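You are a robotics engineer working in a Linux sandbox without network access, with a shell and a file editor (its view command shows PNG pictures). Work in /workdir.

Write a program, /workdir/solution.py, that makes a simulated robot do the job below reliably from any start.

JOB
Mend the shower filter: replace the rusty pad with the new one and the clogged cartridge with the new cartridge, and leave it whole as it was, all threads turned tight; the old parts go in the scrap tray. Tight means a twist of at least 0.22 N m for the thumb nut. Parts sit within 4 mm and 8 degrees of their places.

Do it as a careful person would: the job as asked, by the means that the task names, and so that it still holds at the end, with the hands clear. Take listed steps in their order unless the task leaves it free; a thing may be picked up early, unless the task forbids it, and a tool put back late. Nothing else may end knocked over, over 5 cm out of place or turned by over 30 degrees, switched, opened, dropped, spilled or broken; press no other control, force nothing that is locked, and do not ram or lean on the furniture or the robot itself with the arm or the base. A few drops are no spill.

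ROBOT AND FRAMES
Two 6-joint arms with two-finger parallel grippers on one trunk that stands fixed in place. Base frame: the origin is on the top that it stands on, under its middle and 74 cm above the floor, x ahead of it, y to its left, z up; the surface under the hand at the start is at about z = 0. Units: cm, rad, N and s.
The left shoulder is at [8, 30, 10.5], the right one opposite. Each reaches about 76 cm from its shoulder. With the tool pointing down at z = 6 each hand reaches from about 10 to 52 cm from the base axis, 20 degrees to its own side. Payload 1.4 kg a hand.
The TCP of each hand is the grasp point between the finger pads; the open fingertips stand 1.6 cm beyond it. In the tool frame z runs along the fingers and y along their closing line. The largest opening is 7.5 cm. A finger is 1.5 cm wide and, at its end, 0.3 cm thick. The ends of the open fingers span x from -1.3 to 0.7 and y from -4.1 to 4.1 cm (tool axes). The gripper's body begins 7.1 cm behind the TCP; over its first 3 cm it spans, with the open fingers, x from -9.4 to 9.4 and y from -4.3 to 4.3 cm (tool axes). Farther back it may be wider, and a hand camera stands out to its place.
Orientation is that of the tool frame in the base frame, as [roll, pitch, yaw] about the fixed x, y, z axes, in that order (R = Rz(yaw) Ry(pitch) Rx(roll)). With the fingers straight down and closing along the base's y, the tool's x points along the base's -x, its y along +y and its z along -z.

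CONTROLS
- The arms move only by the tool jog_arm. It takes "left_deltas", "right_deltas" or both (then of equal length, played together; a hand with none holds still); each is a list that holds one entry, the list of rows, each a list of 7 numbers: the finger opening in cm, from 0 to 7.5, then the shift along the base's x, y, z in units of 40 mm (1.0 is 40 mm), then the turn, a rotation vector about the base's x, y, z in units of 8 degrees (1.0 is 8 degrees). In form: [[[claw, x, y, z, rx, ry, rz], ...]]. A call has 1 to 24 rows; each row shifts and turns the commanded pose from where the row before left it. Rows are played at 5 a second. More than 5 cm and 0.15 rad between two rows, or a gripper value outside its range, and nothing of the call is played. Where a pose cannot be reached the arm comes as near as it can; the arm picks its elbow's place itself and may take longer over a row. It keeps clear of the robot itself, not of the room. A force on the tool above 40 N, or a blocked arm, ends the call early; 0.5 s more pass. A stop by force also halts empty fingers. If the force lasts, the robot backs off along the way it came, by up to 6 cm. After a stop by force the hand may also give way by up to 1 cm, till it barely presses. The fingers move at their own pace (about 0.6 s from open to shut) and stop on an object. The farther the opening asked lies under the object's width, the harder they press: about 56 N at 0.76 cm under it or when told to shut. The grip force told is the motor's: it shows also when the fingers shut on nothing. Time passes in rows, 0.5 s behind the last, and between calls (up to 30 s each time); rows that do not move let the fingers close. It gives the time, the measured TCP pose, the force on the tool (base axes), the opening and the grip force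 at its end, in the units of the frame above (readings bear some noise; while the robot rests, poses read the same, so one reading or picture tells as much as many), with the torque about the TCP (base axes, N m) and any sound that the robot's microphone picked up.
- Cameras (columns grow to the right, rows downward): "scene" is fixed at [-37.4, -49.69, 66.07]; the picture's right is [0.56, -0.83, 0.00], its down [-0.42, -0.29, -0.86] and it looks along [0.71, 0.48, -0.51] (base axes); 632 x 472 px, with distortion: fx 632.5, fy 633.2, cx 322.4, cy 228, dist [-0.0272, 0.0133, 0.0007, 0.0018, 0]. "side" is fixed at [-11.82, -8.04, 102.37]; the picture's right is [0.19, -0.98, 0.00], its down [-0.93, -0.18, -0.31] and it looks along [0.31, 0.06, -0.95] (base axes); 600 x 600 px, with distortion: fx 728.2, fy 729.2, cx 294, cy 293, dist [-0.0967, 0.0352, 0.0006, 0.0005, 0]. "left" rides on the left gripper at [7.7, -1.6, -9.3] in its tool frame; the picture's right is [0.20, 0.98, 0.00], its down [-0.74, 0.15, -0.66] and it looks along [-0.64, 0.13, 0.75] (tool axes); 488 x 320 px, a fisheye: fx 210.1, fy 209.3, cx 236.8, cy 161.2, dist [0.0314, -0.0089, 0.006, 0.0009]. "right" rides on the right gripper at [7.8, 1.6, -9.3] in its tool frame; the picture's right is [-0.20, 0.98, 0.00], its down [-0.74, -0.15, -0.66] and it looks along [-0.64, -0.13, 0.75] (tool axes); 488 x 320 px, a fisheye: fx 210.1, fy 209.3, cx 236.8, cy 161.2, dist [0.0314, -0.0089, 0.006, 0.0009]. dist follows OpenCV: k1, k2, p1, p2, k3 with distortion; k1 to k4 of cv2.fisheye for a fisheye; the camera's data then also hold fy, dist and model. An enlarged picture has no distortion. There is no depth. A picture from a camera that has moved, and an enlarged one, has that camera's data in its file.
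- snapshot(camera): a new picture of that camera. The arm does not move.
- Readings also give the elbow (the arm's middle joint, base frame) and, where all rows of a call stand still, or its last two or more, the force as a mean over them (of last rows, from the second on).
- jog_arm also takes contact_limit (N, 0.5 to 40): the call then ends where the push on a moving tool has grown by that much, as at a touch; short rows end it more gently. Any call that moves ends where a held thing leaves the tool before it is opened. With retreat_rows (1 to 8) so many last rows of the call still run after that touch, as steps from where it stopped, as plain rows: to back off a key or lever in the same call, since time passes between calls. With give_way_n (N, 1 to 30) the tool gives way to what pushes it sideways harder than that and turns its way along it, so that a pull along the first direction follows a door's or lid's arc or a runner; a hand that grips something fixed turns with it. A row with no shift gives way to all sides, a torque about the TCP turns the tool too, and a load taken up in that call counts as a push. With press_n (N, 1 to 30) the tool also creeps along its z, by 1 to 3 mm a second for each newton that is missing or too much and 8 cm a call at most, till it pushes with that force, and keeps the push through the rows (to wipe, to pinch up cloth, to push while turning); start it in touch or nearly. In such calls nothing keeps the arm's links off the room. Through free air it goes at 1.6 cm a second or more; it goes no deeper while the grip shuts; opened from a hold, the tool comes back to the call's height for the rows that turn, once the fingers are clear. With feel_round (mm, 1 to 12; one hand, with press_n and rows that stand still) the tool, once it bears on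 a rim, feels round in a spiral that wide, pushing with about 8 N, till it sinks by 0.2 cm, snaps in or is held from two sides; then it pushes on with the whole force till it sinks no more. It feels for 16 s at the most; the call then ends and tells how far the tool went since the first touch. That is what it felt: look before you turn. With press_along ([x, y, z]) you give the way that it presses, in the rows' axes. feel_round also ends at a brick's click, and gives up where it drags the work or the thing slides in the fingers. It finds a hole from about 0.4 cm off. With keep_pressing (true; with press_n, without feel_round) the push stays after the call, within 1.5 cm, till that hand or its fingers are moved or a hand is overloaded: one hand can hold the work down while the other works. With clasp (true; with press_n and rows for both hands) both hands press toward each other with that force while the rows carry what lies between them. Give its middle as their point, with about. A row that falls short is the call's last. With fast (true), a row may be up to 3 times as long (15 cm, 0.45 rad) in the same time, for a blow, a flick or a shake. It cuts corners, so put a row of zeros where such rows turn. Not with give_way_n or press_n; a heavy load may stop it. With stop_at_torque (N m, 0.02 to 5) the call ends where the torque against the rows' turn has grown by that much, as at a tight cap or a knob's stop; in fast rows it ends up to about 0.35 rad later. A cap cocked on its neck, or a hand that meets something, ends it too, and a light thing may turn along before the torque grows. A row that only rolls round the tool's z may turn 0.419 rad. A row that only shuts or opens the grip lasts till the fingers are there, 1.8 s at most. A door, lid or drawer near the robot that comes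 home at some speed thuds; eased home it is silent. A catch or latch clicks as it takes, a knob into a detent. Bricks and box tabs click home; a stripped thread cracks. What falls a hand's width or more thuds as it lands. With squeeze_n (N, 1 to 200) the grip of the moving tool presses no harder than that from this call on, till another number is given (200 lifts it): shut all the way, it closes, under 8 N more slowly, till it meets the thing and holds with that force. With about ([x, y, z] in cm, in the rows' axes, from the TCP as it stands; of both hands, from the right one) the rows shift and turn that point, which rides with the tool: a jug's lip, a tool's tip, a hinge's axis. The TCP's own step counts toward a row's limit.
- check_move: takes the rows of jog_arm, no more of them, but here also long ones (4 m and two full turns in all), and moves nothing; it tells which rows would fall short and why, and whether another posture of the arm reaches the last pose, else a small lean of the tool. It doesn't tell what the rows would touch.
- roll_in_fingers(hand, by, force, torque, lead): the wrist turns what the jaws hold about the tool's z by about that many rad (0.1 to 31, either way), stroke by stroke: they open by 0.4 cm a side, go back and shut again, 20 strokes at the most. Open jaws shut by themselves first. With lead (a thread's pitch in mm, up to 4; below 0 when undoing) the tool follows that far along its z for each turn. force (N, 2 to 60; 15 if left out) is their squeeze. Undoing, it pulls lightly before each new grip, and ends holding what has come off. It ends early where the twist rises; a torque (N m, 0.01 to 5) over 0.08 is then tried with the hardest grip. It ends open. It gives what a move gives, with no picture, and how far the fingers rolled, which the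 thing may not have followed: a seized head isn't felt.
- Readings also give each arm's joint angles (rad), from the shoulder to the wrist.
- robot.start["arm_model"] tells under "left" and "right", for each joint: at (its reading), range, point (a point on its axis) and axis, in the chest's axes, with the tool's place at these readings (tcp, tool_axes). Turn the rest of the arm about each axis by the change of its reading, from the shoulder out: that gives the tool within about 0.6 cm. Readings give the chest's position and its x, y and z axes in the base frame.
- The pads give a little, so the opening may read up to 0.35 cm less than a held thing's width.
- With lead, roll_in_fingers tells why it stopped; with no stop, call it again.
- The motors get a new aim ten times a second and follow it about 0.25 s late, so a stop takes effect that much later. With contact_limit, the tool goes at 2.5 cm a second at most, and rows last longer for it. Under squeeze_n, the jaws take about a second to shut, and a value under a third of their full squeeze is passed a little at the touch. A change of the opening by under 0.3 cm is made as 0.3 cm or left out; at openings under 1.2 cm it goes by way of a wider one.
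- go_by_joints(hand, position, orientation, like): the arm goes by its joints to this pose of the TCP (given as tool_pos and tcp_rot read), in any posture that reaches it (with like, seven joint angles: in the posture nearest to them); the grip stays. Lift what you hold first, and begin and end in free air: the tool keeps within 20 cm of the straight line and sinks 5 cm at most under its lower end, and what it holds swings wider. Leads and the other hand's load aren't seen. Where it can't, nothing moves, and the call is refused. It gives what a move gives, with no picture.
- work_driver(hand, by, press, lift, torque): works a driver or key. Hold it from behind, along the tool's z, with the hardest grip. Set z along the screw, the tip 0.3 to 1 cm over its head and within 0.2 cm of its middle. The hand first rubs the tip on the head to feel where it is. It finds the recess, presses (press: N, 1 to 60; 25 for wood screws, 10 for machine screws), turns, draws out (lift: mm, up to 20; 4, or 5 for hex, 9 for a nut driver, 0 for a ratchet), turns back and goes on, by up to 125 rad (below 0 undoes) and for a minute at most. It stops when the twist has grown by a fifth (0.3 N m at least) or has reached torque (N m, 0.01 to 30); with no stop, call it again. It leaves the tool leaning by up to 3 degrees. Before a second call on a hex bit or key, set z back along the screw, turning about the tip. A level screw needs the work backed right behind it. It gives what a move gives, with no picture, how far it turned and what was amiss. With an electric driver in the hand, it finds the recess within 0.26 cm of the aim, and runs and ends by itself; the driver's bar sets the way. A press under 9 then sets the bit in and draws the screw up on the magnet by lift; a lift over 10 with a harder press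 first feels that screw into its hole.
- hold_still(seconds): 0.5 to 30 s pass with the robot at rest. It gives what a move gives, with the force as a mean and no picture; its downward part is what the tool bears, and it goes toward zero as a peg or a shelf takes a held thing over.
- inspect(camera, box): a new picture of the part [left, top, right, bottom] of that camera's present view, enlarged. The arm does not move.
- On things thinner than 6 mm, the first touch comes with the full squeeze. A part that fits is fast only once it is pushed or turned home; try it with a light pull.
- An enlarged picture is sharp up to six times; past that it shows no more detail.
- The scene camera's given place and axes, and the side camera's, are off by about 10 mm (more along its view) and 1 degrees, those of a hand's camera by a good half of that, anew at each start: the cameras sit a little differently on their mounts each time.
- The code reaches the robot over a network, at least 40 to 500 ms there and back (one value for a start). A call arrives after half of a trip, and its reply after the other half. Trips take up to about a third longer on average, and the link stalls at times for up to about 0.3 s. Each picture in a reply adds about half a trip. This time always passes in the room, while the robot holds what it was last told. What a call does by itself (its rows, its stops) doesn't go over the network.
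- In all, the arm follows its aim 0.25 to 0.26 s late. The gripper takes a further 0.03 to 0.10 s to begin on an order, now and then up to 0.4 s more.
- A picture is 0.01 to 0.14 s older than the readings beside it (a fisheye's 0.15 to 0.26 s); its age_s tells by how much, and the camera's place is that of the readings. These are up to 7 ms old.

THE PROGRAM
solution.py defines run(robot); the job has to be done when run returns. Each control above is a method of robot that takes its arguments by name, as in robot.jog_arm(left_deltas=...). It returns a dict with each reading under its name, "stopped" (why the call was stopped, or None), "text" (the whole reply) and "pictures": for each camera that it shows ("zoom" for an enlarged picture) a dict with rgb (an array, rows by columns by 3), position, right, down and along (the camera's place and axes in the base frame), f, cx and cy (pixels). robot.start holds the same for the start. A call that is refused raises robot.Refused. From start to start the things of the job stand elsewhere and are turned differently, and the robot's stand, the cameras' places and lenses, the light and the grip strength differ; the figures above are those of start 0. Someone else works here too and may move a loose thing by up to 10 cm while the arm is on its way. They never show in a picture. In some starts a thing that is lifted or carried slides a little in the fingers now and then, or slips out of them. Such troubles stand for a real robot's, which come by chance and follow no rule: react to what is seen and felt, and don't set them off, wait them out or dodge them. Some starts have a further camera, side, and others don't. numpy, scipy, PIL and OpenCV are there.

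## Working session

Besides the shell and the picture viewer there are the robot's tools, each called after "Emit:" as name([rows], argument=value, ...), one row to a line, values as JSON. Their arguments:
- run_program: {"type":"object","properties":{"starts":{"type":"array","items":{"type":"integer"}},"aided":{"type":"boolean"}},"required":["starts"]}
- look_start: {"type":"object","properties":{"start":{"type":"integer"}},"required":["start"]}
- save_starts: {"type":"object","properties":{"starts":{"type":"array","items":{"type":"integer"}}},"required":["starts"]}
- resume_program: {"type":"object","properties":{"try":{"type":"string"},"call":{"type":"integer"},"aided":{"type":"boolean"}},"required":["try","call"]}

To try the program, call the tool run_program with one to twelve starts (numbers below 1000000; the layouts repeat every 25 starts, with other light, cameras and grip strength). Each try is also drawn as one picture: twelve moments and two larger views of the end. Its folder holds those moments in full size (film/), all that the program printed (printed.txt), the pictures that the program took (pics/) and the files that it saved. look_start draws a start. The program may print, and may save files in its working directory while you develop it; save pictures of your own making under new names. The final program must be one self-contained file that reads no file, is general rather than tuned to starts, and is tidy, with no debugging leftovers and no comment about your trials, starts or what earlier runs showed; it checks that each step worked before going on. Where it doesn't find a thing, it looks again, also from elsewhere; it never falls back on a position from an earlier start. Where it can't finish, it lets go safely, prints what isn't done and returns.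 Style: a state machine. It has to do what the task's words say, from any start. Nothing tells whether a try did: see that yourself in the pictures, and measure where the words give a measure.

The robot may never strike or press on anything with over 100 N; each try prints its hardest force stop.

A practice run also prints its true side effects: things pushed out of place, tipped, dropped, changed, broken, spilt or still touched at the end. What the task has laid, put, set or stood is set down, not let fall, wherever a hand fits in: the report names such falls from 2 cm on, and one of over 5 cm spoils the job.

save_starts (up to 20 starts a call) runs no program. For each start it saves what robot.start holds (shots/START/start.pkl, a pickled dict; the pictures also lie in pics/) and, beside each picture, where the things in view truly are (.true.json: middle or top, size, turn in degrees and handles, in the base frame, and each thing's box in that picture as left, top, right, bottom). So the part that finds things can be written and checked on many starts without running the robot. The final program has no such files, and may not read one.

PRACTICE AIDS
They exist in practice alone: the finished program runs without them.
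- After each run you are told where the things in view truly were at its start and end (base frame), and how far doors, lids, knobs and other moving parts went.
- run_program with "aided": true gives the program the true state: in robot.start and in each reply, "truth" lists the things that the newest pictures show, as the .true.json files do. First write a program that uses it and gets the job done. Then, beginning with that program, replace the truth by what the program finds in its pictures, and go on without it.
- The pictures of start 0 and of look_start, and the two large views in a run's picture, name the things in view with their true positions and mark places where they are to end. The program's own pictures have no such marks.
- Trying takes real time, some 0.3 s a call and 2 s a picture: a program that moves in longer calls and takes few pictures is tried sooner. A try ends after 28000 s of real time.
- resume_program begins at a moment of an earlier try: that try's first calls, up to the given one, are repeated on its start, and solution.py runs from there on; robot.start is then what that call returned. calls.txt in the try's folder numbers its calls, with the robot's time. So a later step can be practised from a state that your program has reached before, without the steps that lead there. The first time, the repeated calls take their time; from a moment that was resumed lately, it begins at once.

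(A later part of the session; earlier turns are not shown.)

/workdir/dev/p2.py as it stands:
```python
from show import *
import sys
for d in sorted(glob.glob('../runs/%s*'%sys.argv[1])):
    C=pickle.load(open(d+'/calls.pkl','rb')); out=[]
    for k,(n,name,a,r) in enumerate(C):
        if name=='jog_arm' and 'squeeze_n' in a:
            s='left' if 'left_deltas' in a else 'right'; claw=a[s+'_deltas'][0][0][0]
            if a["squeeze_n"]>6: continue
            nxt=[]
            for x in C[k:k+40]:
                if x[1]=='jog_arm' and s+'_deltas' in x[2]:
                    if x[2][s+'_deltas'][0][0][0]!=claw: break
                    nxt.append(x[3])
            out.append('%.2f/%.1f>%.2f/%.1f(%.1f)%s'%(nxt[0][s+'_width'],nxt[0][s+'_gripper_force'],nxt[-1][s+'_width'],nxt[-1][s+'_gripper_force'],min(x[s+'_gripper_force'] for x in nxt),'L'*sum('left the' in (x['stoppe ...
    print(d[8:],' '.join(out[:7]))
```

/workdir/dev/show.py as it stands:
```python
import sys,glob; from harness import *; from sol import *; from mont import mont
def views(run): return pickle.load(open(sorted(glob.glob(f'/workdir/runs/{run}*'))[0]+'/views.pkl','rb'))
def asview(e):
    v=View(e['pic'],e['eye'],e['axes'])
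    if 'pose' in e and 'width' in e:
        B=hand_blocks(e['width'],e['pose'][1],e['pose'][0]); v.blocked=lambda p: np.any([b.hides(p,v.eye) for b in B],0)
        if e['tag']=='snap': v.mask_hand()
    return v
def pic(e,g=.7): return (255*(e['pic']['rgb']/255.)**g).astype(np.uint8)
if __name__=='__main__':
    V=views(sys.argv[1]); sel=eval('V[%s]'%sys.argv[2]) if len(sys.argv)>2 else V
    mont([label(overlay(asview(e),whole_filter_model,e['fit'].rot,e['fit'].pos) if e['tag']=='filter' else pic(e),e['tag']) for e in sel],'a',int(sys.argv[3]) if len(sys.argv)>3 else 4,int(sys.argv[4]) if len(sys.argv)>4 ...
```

Emit:
run_program(starts=[40,42,43,44,47,48,53,56,60,62,69,71], aided=true)

```text
start 40: the program ran to its end; ended at 1158 s after 817 calls; force stops 1, the hardest at 42 N; side effects: sf bell on the floor; picture: runs/036_start40/film.png
truly, at the start (base frame, cm): new pad middle [25.7, -29.9, 1.0], turned 34.0 degrees; new cartridge middle [35.7, -42.4, 3.0], turned 98.0 degrees; spreader disc middle [28.5, -15.0, 12.6], turned -90.0 degrees; filter bell middle [28.5, -15.0, 9.1], turned -90.0 degrees; sealing ring middle [28.5, -15.0, 14.6], turned -90.0 degrees; thumb nut middle [28.5, -15.0, 16.0], turned -90.0 degrees; rusty pad middle [28.5, -15.0, 5.0], turned -90.0 degrees; clogged cartridge middle [28.5, -15.0, 9.0], turned -90.0 degrees; scrap tray top [22.8, 17.5, 0.4], turned -105.0 degrees; leaflet middle [56.1, -13.8, 13.3], turned -83.0 degrees; scrap tray middle [22.8, 17.5, 1.5], turned -105.0 degrees
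truly, at the end (base frame, cm): new pad middle [28.6, -15.1, 5.0], turned -29.0 degrees; new cartridge middle [28.5, -15.0, 9.0], turned 153.0 degrees; spreader disc middle [28.4, -15.0, 12.6], turned -86.0 degrees; filter bell middle [45.0, -64.7, -71.1], turned 121.0 degrees; sealing ring middle [14.6, -4.0, 0.5], turned -68.0 degrees; thumb nut middle [25.3, -0.4, 0.9], turned -19.0 degrees; rusty pad middle [23.6, 20.5, 1.4], turned 145.0 degrees; clogged cartridge middle [22.4, 14.1, 3.4], turned -60.0 degrees; scrap tray top [22.8, 17.5, 0.4], turned -105.0 degrees; scrap tray middle [22.8, 17.5, 1.5], turned -105.0 degrees
!! 255 set_down: the right hand has lost its load
!! 388 take: something holds the right hand back
!! 391 take: the right arm was stopped on its way: stopped in row 6 (right hand): the force on the tool passed its limit at 42 N (the readings are from after the stop); the commanded pose is now the measured one
!! 491 take: the filter bell is not where it was
!! 600 thread: the right hand has lost its load
!! 621 take: the filter bell is not where it was
!! 635 take: the filter bell is not where it was
!! 728 find: not to be seen: filter bell
!! 817 find: not to be seen: filter bell
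end: calls 817 t 1155.8 real 1493 cpu 107 setbacks 9

start 42: the program ran to its end; ended at 1281 s after 693 calls; force stops 0; side effects: none; picture: runs/036_start42/film.png
truly, at the start (base frame, cm): new pad middle [20.4, -2.1, 1.0], turned -100.0 degrees; new cartridge middle [12.8, -5.8, 3.0], turned -104.0 degrees; spreader disc middle [18.5, 10.0, 12.6], turned -90.0 degrees; filter bell middle [18.5, 10.0, 9.1], turned -90.0 degrees; sealing ring middle [18.5, 10.0, 14.6], turned -90.0 degrees; thumb nut middle [18.5, 10.0, 16.0], turned -90.0 degrees; rusty pad middle [18.5, 10.0, 5.0], turned -90.0 degrees; clogged cartridge middle [18.5, 10.0, 9.0], turned -90.0 degrees; scrap tray top [30.2, 40.3, 0.4], turned -101.0 degrees; scrap tray middle [30.2, 40.3, 1.5], turned -101.0 degrees; leaflet middle [40.9, 3.1, 13.3], turned -80.0 degrees
truly, at the end (base frame, cm): new pad middle [18.6, 10.0, 5.0], turned -123.0 degrees; new cartridge middle [18.5, 9.9, 9.0], turned 178.0 degrees; spreader disc middle [18.5, 9.9, 12.6], turned -92.0 degrees; filter bell middle [18.5, 9.9, 9.1], turned -90.0 degrees; sealing ring middle [18.5, 9.9, 14.7], turned -92.0 degrees; thumb nut middle [18.5, 10.0, 16.0], turned -36.0 degrees; rusty pad middle [27.1, 40.9, 1.4], turned 80.0 degrees; clogged cartridge middle [33.4, 40.0, 3.4], turned -41.0 degrees; scrap tray top [30.2, 40.3, 0.4], turned -101.0 degrees; scrap tray middle [30.2, 40.3, 1.5], turned -101.0 degrees
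!! 693 The filter is mended.
end: calls 693 t 1280.7 real 1616 cpu 21 setbacks 0

start 43: the program ran to its end; ended at 1356 s after 667 calls; force stops 0; side effects: none; picture: runs/036_start43/film.png
truly, at the start (base frame, cm): new pad middle [27.4, -38.1, 1.0], turned -96.0 degrees; new cartridge middle [27.4, -25.6, 3.0], turned 75.0 degrees; spreader disc middle [23.5, -5.0, 12.6], turned -90.0 degrees; filter bell middle [23.5, -5.0, 9.1], turned -90.0 degrees; sealing ring middle [23.5, -5.0, 14.6], turned -90.0 degrees; thumb nut middle [23.5, -5.0, 16.0], turned -90.0 degrees; rusty pad middle [23.5, -5.0, 5.0], turned -90.0 degrees; clogged cartridge middle [23.5, -5.0, 9.0], turned -90.0 degrees; scrap tray top [23.3, 22.3, 0.4], turned -73.0 degrees; scrap tray middle [23.3, 22.3, 1.5], turned -73.0 degrees; leaflet middle [50.8, -4.4, 13.3], turned -85.0 degrees
truly, at the end (base frame, cm): new pad middle [23.6, -5.0, 5.0], turned 149.0 degrees; new cartridge middle [23.5, -4.9, 9.0], turned 162.0 degrees; spreader disc middle [23.5, -4.9, 12.6], turned -90.0 degrees; filter bell middle [23.5, -4.9, 9.1], turned -91.0 degrees; sealing ring middle [23.5, -5.1, 14.7], turned -87.0 degrees; thumb nut middle [23.5, -5.0, 16.0], turned -116.0 degrees; rusty pad middle [22.3, 25.5, 1.4], turned -175.0 degrees; clogged cartridge middle [24.2, 19.1, 3.4], turned -103.0 degrees; scrap tray top [23.3, 22.3, 0.4], turned -73.0 degrees; scrap tray middle [23.3, 22.3, 1.5], turned -73.0 degrees
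!! 667 The filter is mended.
end: calls 667 t 1356.2 real 1610 cpu 25 setbacks 0

start 44: the program ran to its end; ended at 936 s after 603 calls; force stops 0; side effects: sf bell is still touched; picture: runs/036_start44/film.png
truly, at the start (base frame, cm): new pad middle [21.0, -16.9, 1.0], turned -85.0 degrees; new cartridge middle [20.8, -40.8, 3.0], turned -27.0 degrees; spreader disc middle [23.5, -5.0, 12.6], turned -90.0 degrees; filter bell middle [23.5, -5.0, 9.1], turned -90.0 degrees; thumb nut middle [23.5, -5.0, 16.0], turned -90.0 degrees; rusty pad middle [23.5, -5.0, 5.0], turned -90.0 degrees; clogged cartridge middle [23.5, -5.0, 9.0], turned -90.0 degrees; scrap tray top [29.1, 17.7, 0.4], turned -91.0 degrees; scrap tray middle [29.1, 17.7, 1.5], turned -91.0 degrees; leaflet middle [50.1, 7.2, 13.3], turned -88.0 degrees
truly, at the end (base frame, cm): new pad middle [23.5, -5.0, 5.0], turned 177.0 degrees; new cartridge middle [23.5, -5.1, 9.0], turned 130.0 degrees; spreader disc middle [23.6, -5.0, 12.6], turned -29.0 degrees; filter bell middle [23.6, -28.1, 4.1], turned -157.0 degrees; sealing ring middle [33.1, -17.3, 0.5], turned -105.0 degrees; thumb nut middle [11.9, 10.6, 0.9], turned 8.0 degrees; rusty pad middle [26.1, 17.5, 1.4], turned -37.0 degrees; clogged cartridge middle [32.2, 17.6, 3.4], turned -22.0 degrees; scrap tray top [29.1, 17.7, 0.4], turned -91.0 degrees; scrap tray middle [29.1, 17.7, 1.5], turned -91.0 degrees; leaflet middle [50.1, 7.2, 13.3], turned -88.0 degrees
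!! 433 take: the spreader disc is not where it was
!! 490 thread: the filter bell does not show in the fingers
!! 507 set_down: the filter bell finds nothing to stand on
!! 523 set_down: the filter bell finds nothing to stand on
!! 539 set_down: the filter bell finds nothing to stand on
!! 555 set_down: the filter bell finds nothing to stand on
!! 571 set_down: the filter bell finds nothing to stand on
!! 587 set_down: the filter bell finds nothing to stand on
!! 603 set_down: the filter bell finds nothing to stand on
end: calls 603 t 936.3 real 1191 cpu 27 setbacks 9

start 47: the program ran to its end; ended at 1233 s after 633 calls; force stops 0; side effects: none; picture: runs/036_start47/film.png
truly, at the start (base frame, cm): new pad middle [35.8, -29.5, 1.0], turned -129.0 degrees; new cartridge middle [27.4, -45.5, 3.0], turned 90.0 degrees; spreader disc middle [28.5, -15.0, 12.6], turned -90.0 degrees; filter bell middle [28.5, -15.0, 9.1], turned -90.0 degrees; sealing ring middle [28.5, -15.0, 14.6], turned -90.0 degrees; thumb nut middle [28.5, -15.0, 16.0], turned -90.0 degrees; rusty pad middle [28.5, -15.0, 5.0], turned -90.0 degrees; clogged cartridge middle [28.5, -15.0, 9.0], turned -90.0 degrees; scrap tray top [22.2, 17.8, 0.4], turned -83.0 degrees; leaflet middle [51.6, -22.6, 13.3], turned -87.0 degrees; scrap tray middle [22.2, 17.8, 1.5], turned -83.0 degrees
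truly, at the end (base frame, cm): new pad middle [28.5, -15.0, 5.0], turned -135.0 degrees; new cartridge middle [28.5, -15.1, 9.0], turned 162.0 degrees; spreader disc middle [28.5, -15.1, 12.6], turned -96.0 degrees; filter bell middle [28.6, -15.0, 9.1], turned -89.0 degrees; sealing ring middle [28.5, -15.0, 14.6], turned -90.0 degrees; thumb nut middle [28.5, -15.0, 16.0], turned -62.0 degrees; rusty pad middle [20.3, 20.6, 1.4], turned -72.0 degrees; clogged cartridge middle [20.9, 15.3, 3.4], turned -62.0 degrees; scrap tray top [22.2, 17.8, 0.4], turned -83.0 degrees; scrap tray middle [22.2, 17.8, 1.5], turned -83.0 degrees; leaflet middle [51.6, -22.6, 13.3], turned -87.0 degrees
!! 266 lift: the right hand has lost its load
!! 633 The filter is mended.
end: calls 633 t 1232.7 real 1577 cpu 21 setbacks 1

start 48: the program ran to its end; ended at 1442 s after 708 calls; force stops 0; side effects: none; picture: runs/036_start48/film.png
truly, at the start (base frame, cm): new pad middle [28.3, -19.1, 1.0], turned -67.0 degrees; new cartridge middle [35.9, -11.7, 3.0], turned 139.0 degrees; spreader disc middle [23.5, 10.0, 12.6], turned -90.0 degrees; filter bell middle [23.5, 10.0, 9.1], turned -90.0 degrees; thumb nut middle [23.5, 10.0, 16.0], turned -90.0 degrees; rusty pad middle [23.5, 10.0, 5.0], turned -90.0 degrees; clogged cartridge middle [23.5, 10.0, 9.0], turned -90.0 degrees; scrap tray top [22.6, 43.9, 0.4], turned -125.0 degrees; leaflet middle [51.8, 16.8, 13.3], turned -81.0 degrees; scrap tray middle [22.6, 43.9, 1.5], turned -125.0 degrees
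truly, at the end (base frame, cm): new pad middle [23.6, 10.1, 5.0], turned 148.0 degrees; new cartridge middle [23.5, 10.0, 9.0], turned 173.0 degrees; spreader disc middle [23.5, 10.1, 12.6], turned -92.0 degrees; filter bell middle [23.6, 10.0, 9.1], turned -91.0 degrees; sealing ring middle [23.5, 9.9, 14.7], turned -92.0 degrees; thumb nut middle [23.5, 10.0, 16.0], turned -33.0 degrees; rusty pad middle [20.9, 41.3, 1.4], turned 132.0 degrees; clogged cartridge middle [24.4, 46.5, 3.4], turned 11.0 degrees; scrap tray top [22.6, 43.9, 0.4], turned -125.0 degrees; scrap tray middle [22.6, 43.9, 1.5], turned -125.0 degrees; leaflet middle [51.8, 16.8, 13.3], turned -81.0 degrees
!! 319 take: something holds the left hand back
!! 324 take: the rusty pad is not where it was
!! 376 seat: something holds the right hand back
!! 708 The filter is mended.
end: calls 708 t 1441.3 real 1729 cpu 21 setbacks 3

start 53: the program ran to its end; ended at 638 s after 382 calls; force stops 0; side effects: none; picture: runs/036_start53/film.png
truly, at the start (base frame, cm): new pad middle [12.2, -20.1, 1.0], turned -126.0 degrees; new cartridge middle [24.6, -20.0, 3.0], turned 17.0 degrees; spreader disc middle [23.5, -5.0, 12.6], turned -90.0 degrees; filter bell middle [23.5, -5.0, 9.1], turned -90.0 degrees; sealing ring middle [23.5, -5.0, 14.6], turned -90.0 degrees; thumb nut middle [23.5, -5.0, 16.0], turned -90.0 degrees; rusty pad middle [23.5, -5.0, 5.0], turned -90.0 degrees; clogged cartridge middle [23.5, -5.0, 9.0], turned -90.0 degrees; scrap tray top [23.4, 31.0, 0.4], turned -106.0 degrees; scrap tray middle [23.4, 31.0, 1.5], turned -106.0 degrees; leaflet middle [53.9, -15.6, 13.3], turned -71.0 degrees
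truly, at the end (base frame, cm): new pad middle [12.2, -20.1, 1.0], turned -126.0 degrees; new cartridge middle [24.6, -20.0, 3.0], turned 17.0 degrees; spreader disc middle [36.5, -28.7, 0.6], turned -128.0 degrees; filter bell middle [41.8, 16.4, 5.1], turned -47.0 degrees; sealing ring middle [16.6, 10.2, 0.5], turned -45.0 degrees; thumb nut middle [27.4, 9.8, 0.9], turned -91.0 degrees; rusty pad middle [22.0, 28.1, 1.4], turned -49.0 degrees; clogged cartridge middle [23.7, 34.4, 3.4], turned 50.0 degrees; scrap tray top [22.8, 31.1, 0.4], turned -107.0 degrees; scrap tray middle [22.8, 31.1, 1.5], turned -107.0 degrees; leaflet middle [53.9, -15.6, 13.3], turned -71.0 degrees
!! 358 take: something holds the right hand back
!! 366 take: something holds the right hand back
!! 370 take: the left arm cannot go there
!! 372 take: the left arm cannot go there
!! 374 take: the left arm cannot go there
!! 376 take: the left arm cannot go there
!! 378 take: the left arm cannot go there
!! 380 take: the left arm cannot go there
!! 382 take: the left arm cannot go there
end: calls 382 t 637.8 real 757 cpu 27 setbacks 9

start 56: the program ran to its end; ended at 898 s after 541 calls; force stops 0; side effects: none; picture: runs/036_start56/film.png
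truly, at the start (base frame, cm): new pad middle [33.2, -8.4, 1.0], turned -90.0 degrees; new cartridge middle [33.6, -33.7, 3.0], turned -109.0 degrees; spreader disc middle [23.5, -5.0, 12.6], turned -90.0 degrees; filter bell middle [23.5, -5.0, 9.1], turned -90.0 degrees; sealing ring middle [23.5, -5.0, 14.6], turned -90.0 degrees; thumb nut middle [23.5, -5.0, 16.0], turned -90.0 degrees; rusty pad middle [23.5, -5.0, 5.0], turned -90.0 degrees; clogged cartridge middle [23.5, -5.0, 9.0], turned -90.0 degrees; scrap tray top [26.1, 12.8, 0.4], turned -113.0 degrees; scrap tray middle [26.1, 12.8, 1.5], turned -113.0 degrees; leaflet middle [52.6, -3.9, 13.3], turned -98.0 degrees
truly, at the end (base frame, cm): new pad middle [23.5, -5.0, 5.0], turned -139.0 degrees; new cartridge middle [23.5, -4.9, 9.0], turned -47.0 degrees; spreader disc middle [23.4, -4.9, 12.6], turned 49.0 degrees; filter bell middle [23.5, -4.9, 9.1], turned -94.0 degrees; sealing ring middle [17.2, -30.2, 0.5], turned -57.0 degrees; thumb nut middle [29.7, -20.4, 0.9], turned -56.0 degrees; rusty pad middle [23.4, 14.2, 1.4], turned -108.0 degrees; clogged cartridge middle [29.1, 11.5, 3.4], turned -51.0 degrees; scrap tray top [26.1, 12.8, 0.4], turned -113.0 degrees; scrap tray middle [26.1, 12.8, 1.5], turned -113.0 degrees; leaflet middle [52.6, -3.9, 13.3], turned -98.0 degrees
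!! 248 set_down: the right hand has lost its load
!! 265 lift: the left hand has lost its load
!! 378 seat: something holds the right hand back
!! 525 take: the sealing ring is not where it was
!! 529 choose: neither hand gets the sealing ring to the rod
!! 532 choose: neither hand gets the sealing ring to the rod
!! 535 choose: neither hand gets the sealing ring to the rod
!! 538 choose: neither hand gets the sealing ring to the rod
!! 541 choose: neither hand gets the sealing ring to the rod
end: calls 541 t 897.1 real 1130 cpu 29 setbacks 9

start 60: the program ran to its end; ended at 1353 s after 900 calls; force stops 0; side effects: none; picture: runs/036_start60/film.png
truly, at the start (base frame, cm): new pad middle [27.4, -35.9, 1.0], turned 90.0 degrees; new cartridge middle [21.4, -18.3, 3.0], turned 70.0 degrees; spreader disc middle [18.5, 0.0, 12.6], turned -90.0 degrees; filter bell middle [18.5, 0.0, 9.1], turned -90.0 degrees; sealing ring middle [18.5, 0.0, 14.6], turned -90.0 degrees; thumb nut middle [18.5, 0.0, 16.0], turned -90.0 degrees; rusty pad middle [18.5, 0.0, 5.0], turned -90.0 degrees; clogged cartridge middle [18.5, 0.0, 9.0], turned -90.0 degrees; scrap tray top [22.9, 34.9, 0.4], turned -95.0 degrees; scrap tray middle [22.9, 34.9, 1.5], turned -95.0 degrees; leaflet middle [43.6, -11.5, 13.3], turned -89.0 degrees
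truly, at the end (base frame, cm): new pad middle [18.5, 0.0, 5.0], turned 111.0 degrees; new cartridge middle [18.5, 0.1, 9.0], turned 168.0 degrees; spreader disc middle [18.4, 0.0, 12.6], turned -85.0 degrees; filter bell middle [18.4, 0.0, 9.1], turned -83.0 degrees; sealing ring middle [18.5, 0.0, 14.7], turned -86.0 degrees; thumb nut middle [18.5, 0.0, 16.0], turned -56.0 degrees; rusty pad middle [22.4, 32.1, 1.4], turned -45.0 degrees; clogged cartridge middle [22.8, 38.0, 3.4], turned 66.0 degrees; scrap tray top [22.9, 34.9, 0.4], turned -95.0 degrees; scrap tray middle [22.9, 34.9, 1.5], turned -95.0 degrees; leaflet middle [43.6, -11.5, 13.3], turned -89.0 degrees
!! 486 thread: the right hand has lost its load
!! 630 thread: the left hand has lost its load
!! 900 The filter is mended.
end: calls 900 t 1353.2 real 1743 cpu 24 setbacks 2

start 62: the program ran to its end; ended at 1363 s after 632 calls; force stops 0; side effects: none; picture: runs/036_start62/film.png
truly, at the start (base frame, cm): new pad middle [11.8, 15.7, 1.0], turned 85.0 degrees; new cartridge middle [22.3, -9.9, 3.0], turned -97.0 degrees; spreader disc middle [23.5, 10.0, 12.6], turned -90.0 degrees; filter bell middle [23.5, 10.0, 9.1], turned -90.0 degrees; sealing ring middle [23.5, 10.0, 14.6], turned -90.0 degrees; thumb nut middle [23.5, 10.0, 16.0], turned -90.0 degrees; rusty pad middle [23.5, 10.0, 5.0], turned -90.0 degrees; clogged cartridge middle [23.5, 10.0, 9.0], turned -90.0 degrees; scrap tray top [24.9, 38.1, 0.4], turned -82.0 degrees; scrap tray middle [24.9, 38.1, 1.5], turned -82.0 degrees; leaflet middle [54.6, 11.9, 13.3], turned -70.0 degrees
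truly, at the end (base frame, cm): new pad middle [23.5, 10.0, 5.0], turned 8.0 degrees; new cartridge middle [23.5, 9.9, 9.0], turned -78.0 degrees; spreader disc middle [23.5, 9.9, 12.6], turned -91.0 degrees; filter bell middle [23.5, 10.1, 9.1], turned -90.0 degrees; sealing ring middle [23.4, 10.0, 14.7], turned -81.0 degrees; thumb nut middle [23.5, 10.0, 16.0], turned -37.0 degrees; rusty pad middle [21.5, 39.3, 1.4], turned 163.0 degrees; clogged cartridge middle [28.2, 38.7, 3.4], turned -36.0 degrees; scrap tray top [24.9, 38.1, 0.4], turned -82.0 degrees; scrap tray middle [24.9, 38.1, 1.5], turned -82.0 degrees
!! 472 take: the sealing ring is not where it was
!! 632 The filter is mended.
end: calls 632 t 1362.3 real 1649 cpu 20 setbacks 1

start 69: the program ran to its end; ended at 874 s after 541 calls; force stops 0; side effects: none; picture: runs/036_start69/film.png
truly, at the start (base frame, cm): new pad middle [21.0, -16.9, 1.0], turned -85.0 degrees; new cartridge middle [20.8, -40.8, 3.0], turned -27.0 degrees; spreader disc middle [23.5, -5.0, 12.6], turned -90.0 degrees; filter bell middle [23.5, -5.0, 9.1], turned -90.0 degrees; sealing ring middle [23.5, -5.0, 14.6], turned -90.0 degrees; thumb nut middle [23.5, -5.0, 16.0], turned -90.0 degrees; rusty pad middle [23.5, -5.0, 5.0], turned -90.0 degrees; clogged cartridge middle [23.5, -5.0, 9.0], turned -90.0 degrees; scrap tray top [29.1, 17.7, 0.4], turned -91.0 degrees; scrap tray middle [29.1, 17.7, 1.5], turned -91.0 degrees; leaflet middle [50.1, 7.2, 13.3], turned -89.0 degrees
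truly, at the end (base frame, cm): new pad middle [23.6, -4.9, 5.0], turned 169.0 degrees; new cartridge middle [23.6, -4.9, 9.0], turned 131.0 degrees; spreader disc middle [23.6, -5.0, 12.6], turned -73.0 degrees; filter bell middle [41.4, -31.3, 5.1], turned 104.0 degrees; sealing ring middle [12.3, 10.8, 0.5], turned -145.0 degrees; thumb nut middle [34.4, -17.0, 0.9], turned -109.0 degrees; rusty pad middle [32.4, 17.7, 1.4], turned -68.0 degrees; clogged cartridge middle [25.9, 17.9, 3.4], turned -24.0 degrees; scrap tray top [29.2, 17.7, 0.4], turned -91.0 degrees; scrap tray middle [29.2, 17.7, 1.5], turned -91.0 degrees; leaflet middle [50.1, 7.2, 13.3], turned -89.0 degrees
se self.attempt(state)
                                                                                           ~~~~~~~~~~~~^^^^^^^
  File "/workdir/dev/sol.py", line 1719, in attempt
    return state()
  File "/workdir/dev/sol.py", line 1801, in find
    self.bench.search_near(part)
    ~~~~~~~~~~~~~~~~~~~~~~^^^^^^
  File "/workdir/dev/sol.py", line 1480, in search_near
    self.look_round(at_height(last, 0), 9, lambda arm: self.find_part(arm, arm.snapshot(), part, last, 16))
    ~~~~~~~~~~~~~~~^^^^^^^^^^^^^^^^^^^^^^^^^^^^^^^^^^^^^^^^^^^^^^^^^^^^^^^^^^^^^^^^^^^^^^^^^^^^^^^^^^^^^^^^
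  File "/workdir/dev/sol.py", line 1469, in look_round
    if finds(arm):
       ~~~~~^^^^^
  File "/workdir/dev/sol.py", line 1480, in <lambda>
    self.look_round(at_height(last, 0), 9, lambda arm: self.find_part(arm, arm.snapshot(), part, last, 16))
                                                       ~~~~~~~~~~~~~~^^^^^^^^^^^^^^^^^^^^^^^^^^^^^^^^^^^^^
  File "/workdir/dev/sol.py", line 1420, in find_part
    seen = self.identify(arm, guess, base)
  File "/workdir/dev/sol.py", line 1431, in identify
    fits = [fit_part(view, way, base, 1.2) for way in ways]
            ~~~~~~~~^^^^^^^^^^^^^^^^^^^^^^
  File "/workdir/dev/tracer.py", line 35, in fit_part
    FITS.clear(); r=_fp(view,part,base,span); a=ARM[0]
                    ~~~^^^^^^^^^^^^^^^^^^^^^
  File "/workdir/dev/sol.py", line 1172, in fit_part
    start = slide(view, part.edges, rot, base, span, frame=np.eye(3))
  File "/workdir/dev/sol.py", line 464, in slide
    pos = places[contrast(view, model, rots, places, rot.T @ (view.eye - pos), grain).argmax()]
                 ~~~~~~~~^^^^^^^^^^^^^^^^^^^^^^^^^^^^^^^^^^^^^^^^^^^^^^^^^^^^^^^^^^^^
  File "/workdir/dev/sol.py", line 435, in contrast
    for edges in model(eye):
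                 ~~~~~^^^^^
  File "/workdir/dev/sol.py", line 1110, in edges
    return mapped((special or self.model)(rot.T @ (eye - pos), count), rot, pos)
                  ~~~~~~~~~~~~~~~~~~~~~~~^^^^^^^^^^^^^^^^^^^^^^^^^^^^
  File "/workdir/dev/sol.py", line 610, in tipped_bell_model
    return [*free_bell_model(eye, count), joined(flanks(2.88, 1, 9, eye, count // 4), "tint")]
                                          ~~~~~~^^^^^^^^^^^^^^^^^^^^^^^^^^^^^^^^^^^^^^^^^^^^^
  File "/workdir/dev/sol.py", line 309, in joined
    return Edges(*(np.vstack(column) for column in zip(*pieces)), channel, weight)
TypeError: Edges.__init__() missing 2 required positional arguments: 'outward' and 'channel'

start 71: the program ran to its end; ended at 543 s after 292 calls; force stops 0; side effects: sf bell is still touched; picture: runs/036_start71/film.png
truly, at the start (base frame, cm): new pad middle [24.2, -22.9, 1.0], turned 24.0 degrees; new cartridge middle [28.3, -10.5, 3.0], turned 115.0 degrees; spreader disc middle [23.5, 0.0, 12.6], turned -90.0 degrees; filter bell middle [23.5, 0.0, 9.1], turned -90.0 degrees; sealing ring middle [23.5, 0.0, 14.6], turned -90.0 degrees; thumb nut middle [23.5, 0.0, 16.0], turned -90.0 degrees; rusty pad middle [23.5, 0.0, 5.0], turned -90.0 degrees; clogged cartridge middle [23.5, 0.0, 9.0], turned -90.0 degrees; scrap tray top [38.7, 25.8, 0.4], turned -110.0 degrees; scrap tray middle [38.7, 25.8, 1.5], turned -110.0 degrees; leaflet middle [50.6, -11.9, 13.3], turned -71.0 degrees
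truly, at the end (base frame, cm): new pad middle [24.2, -22.9, 1.0], turned 24.0 degrees; new cartridge middle [28.3, -10.5, 3.0], turned 115.0 degrees; spreader disc middle [23.5, 0.0, 12.6], turned -90.0 degrees; filter bell middle [27.8, -38.7, 5.3], turned -108.0 degrees; sealing ring middle [14.6, -13.1, 0.5], turned 91.0 degrees; thumb nut middle [21.5, 13.8, 0.9], turned -74.0 degrees; rusty pad middle [23.5, 0.0, 5.0], turned -90.0 degrees; clogged cartridge middle [23.5, 0.0, 9.0], turned -90.0 degrees; scrap tray top [38.7, 25.8, 0.4], turned -110.0 degrees; scrap tray middle [38.7, 25.8, 1.5], turned -110.0 degrees; leaflet middle [50.6, -11.9, 13.3], turned -71.0 degrees
!! 220 set_down: the right hand has lost its load
!! 243 set_down: something holds the right hand back
!! 250 set_down: something holds the right hand back
!! 257 set_down: something holds the right hand back
!! 264 set_down: something holds the right hand back
!! 271 set_down: something holds the right hand back
!! 278 set_down: something holds the right hand back
!! 285 set_down: something holds the right hand back
!! 292 set_down: something holds the right hand back
end: calls 292 t 542.8 real 670 cpu 21 setbacks 9
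```

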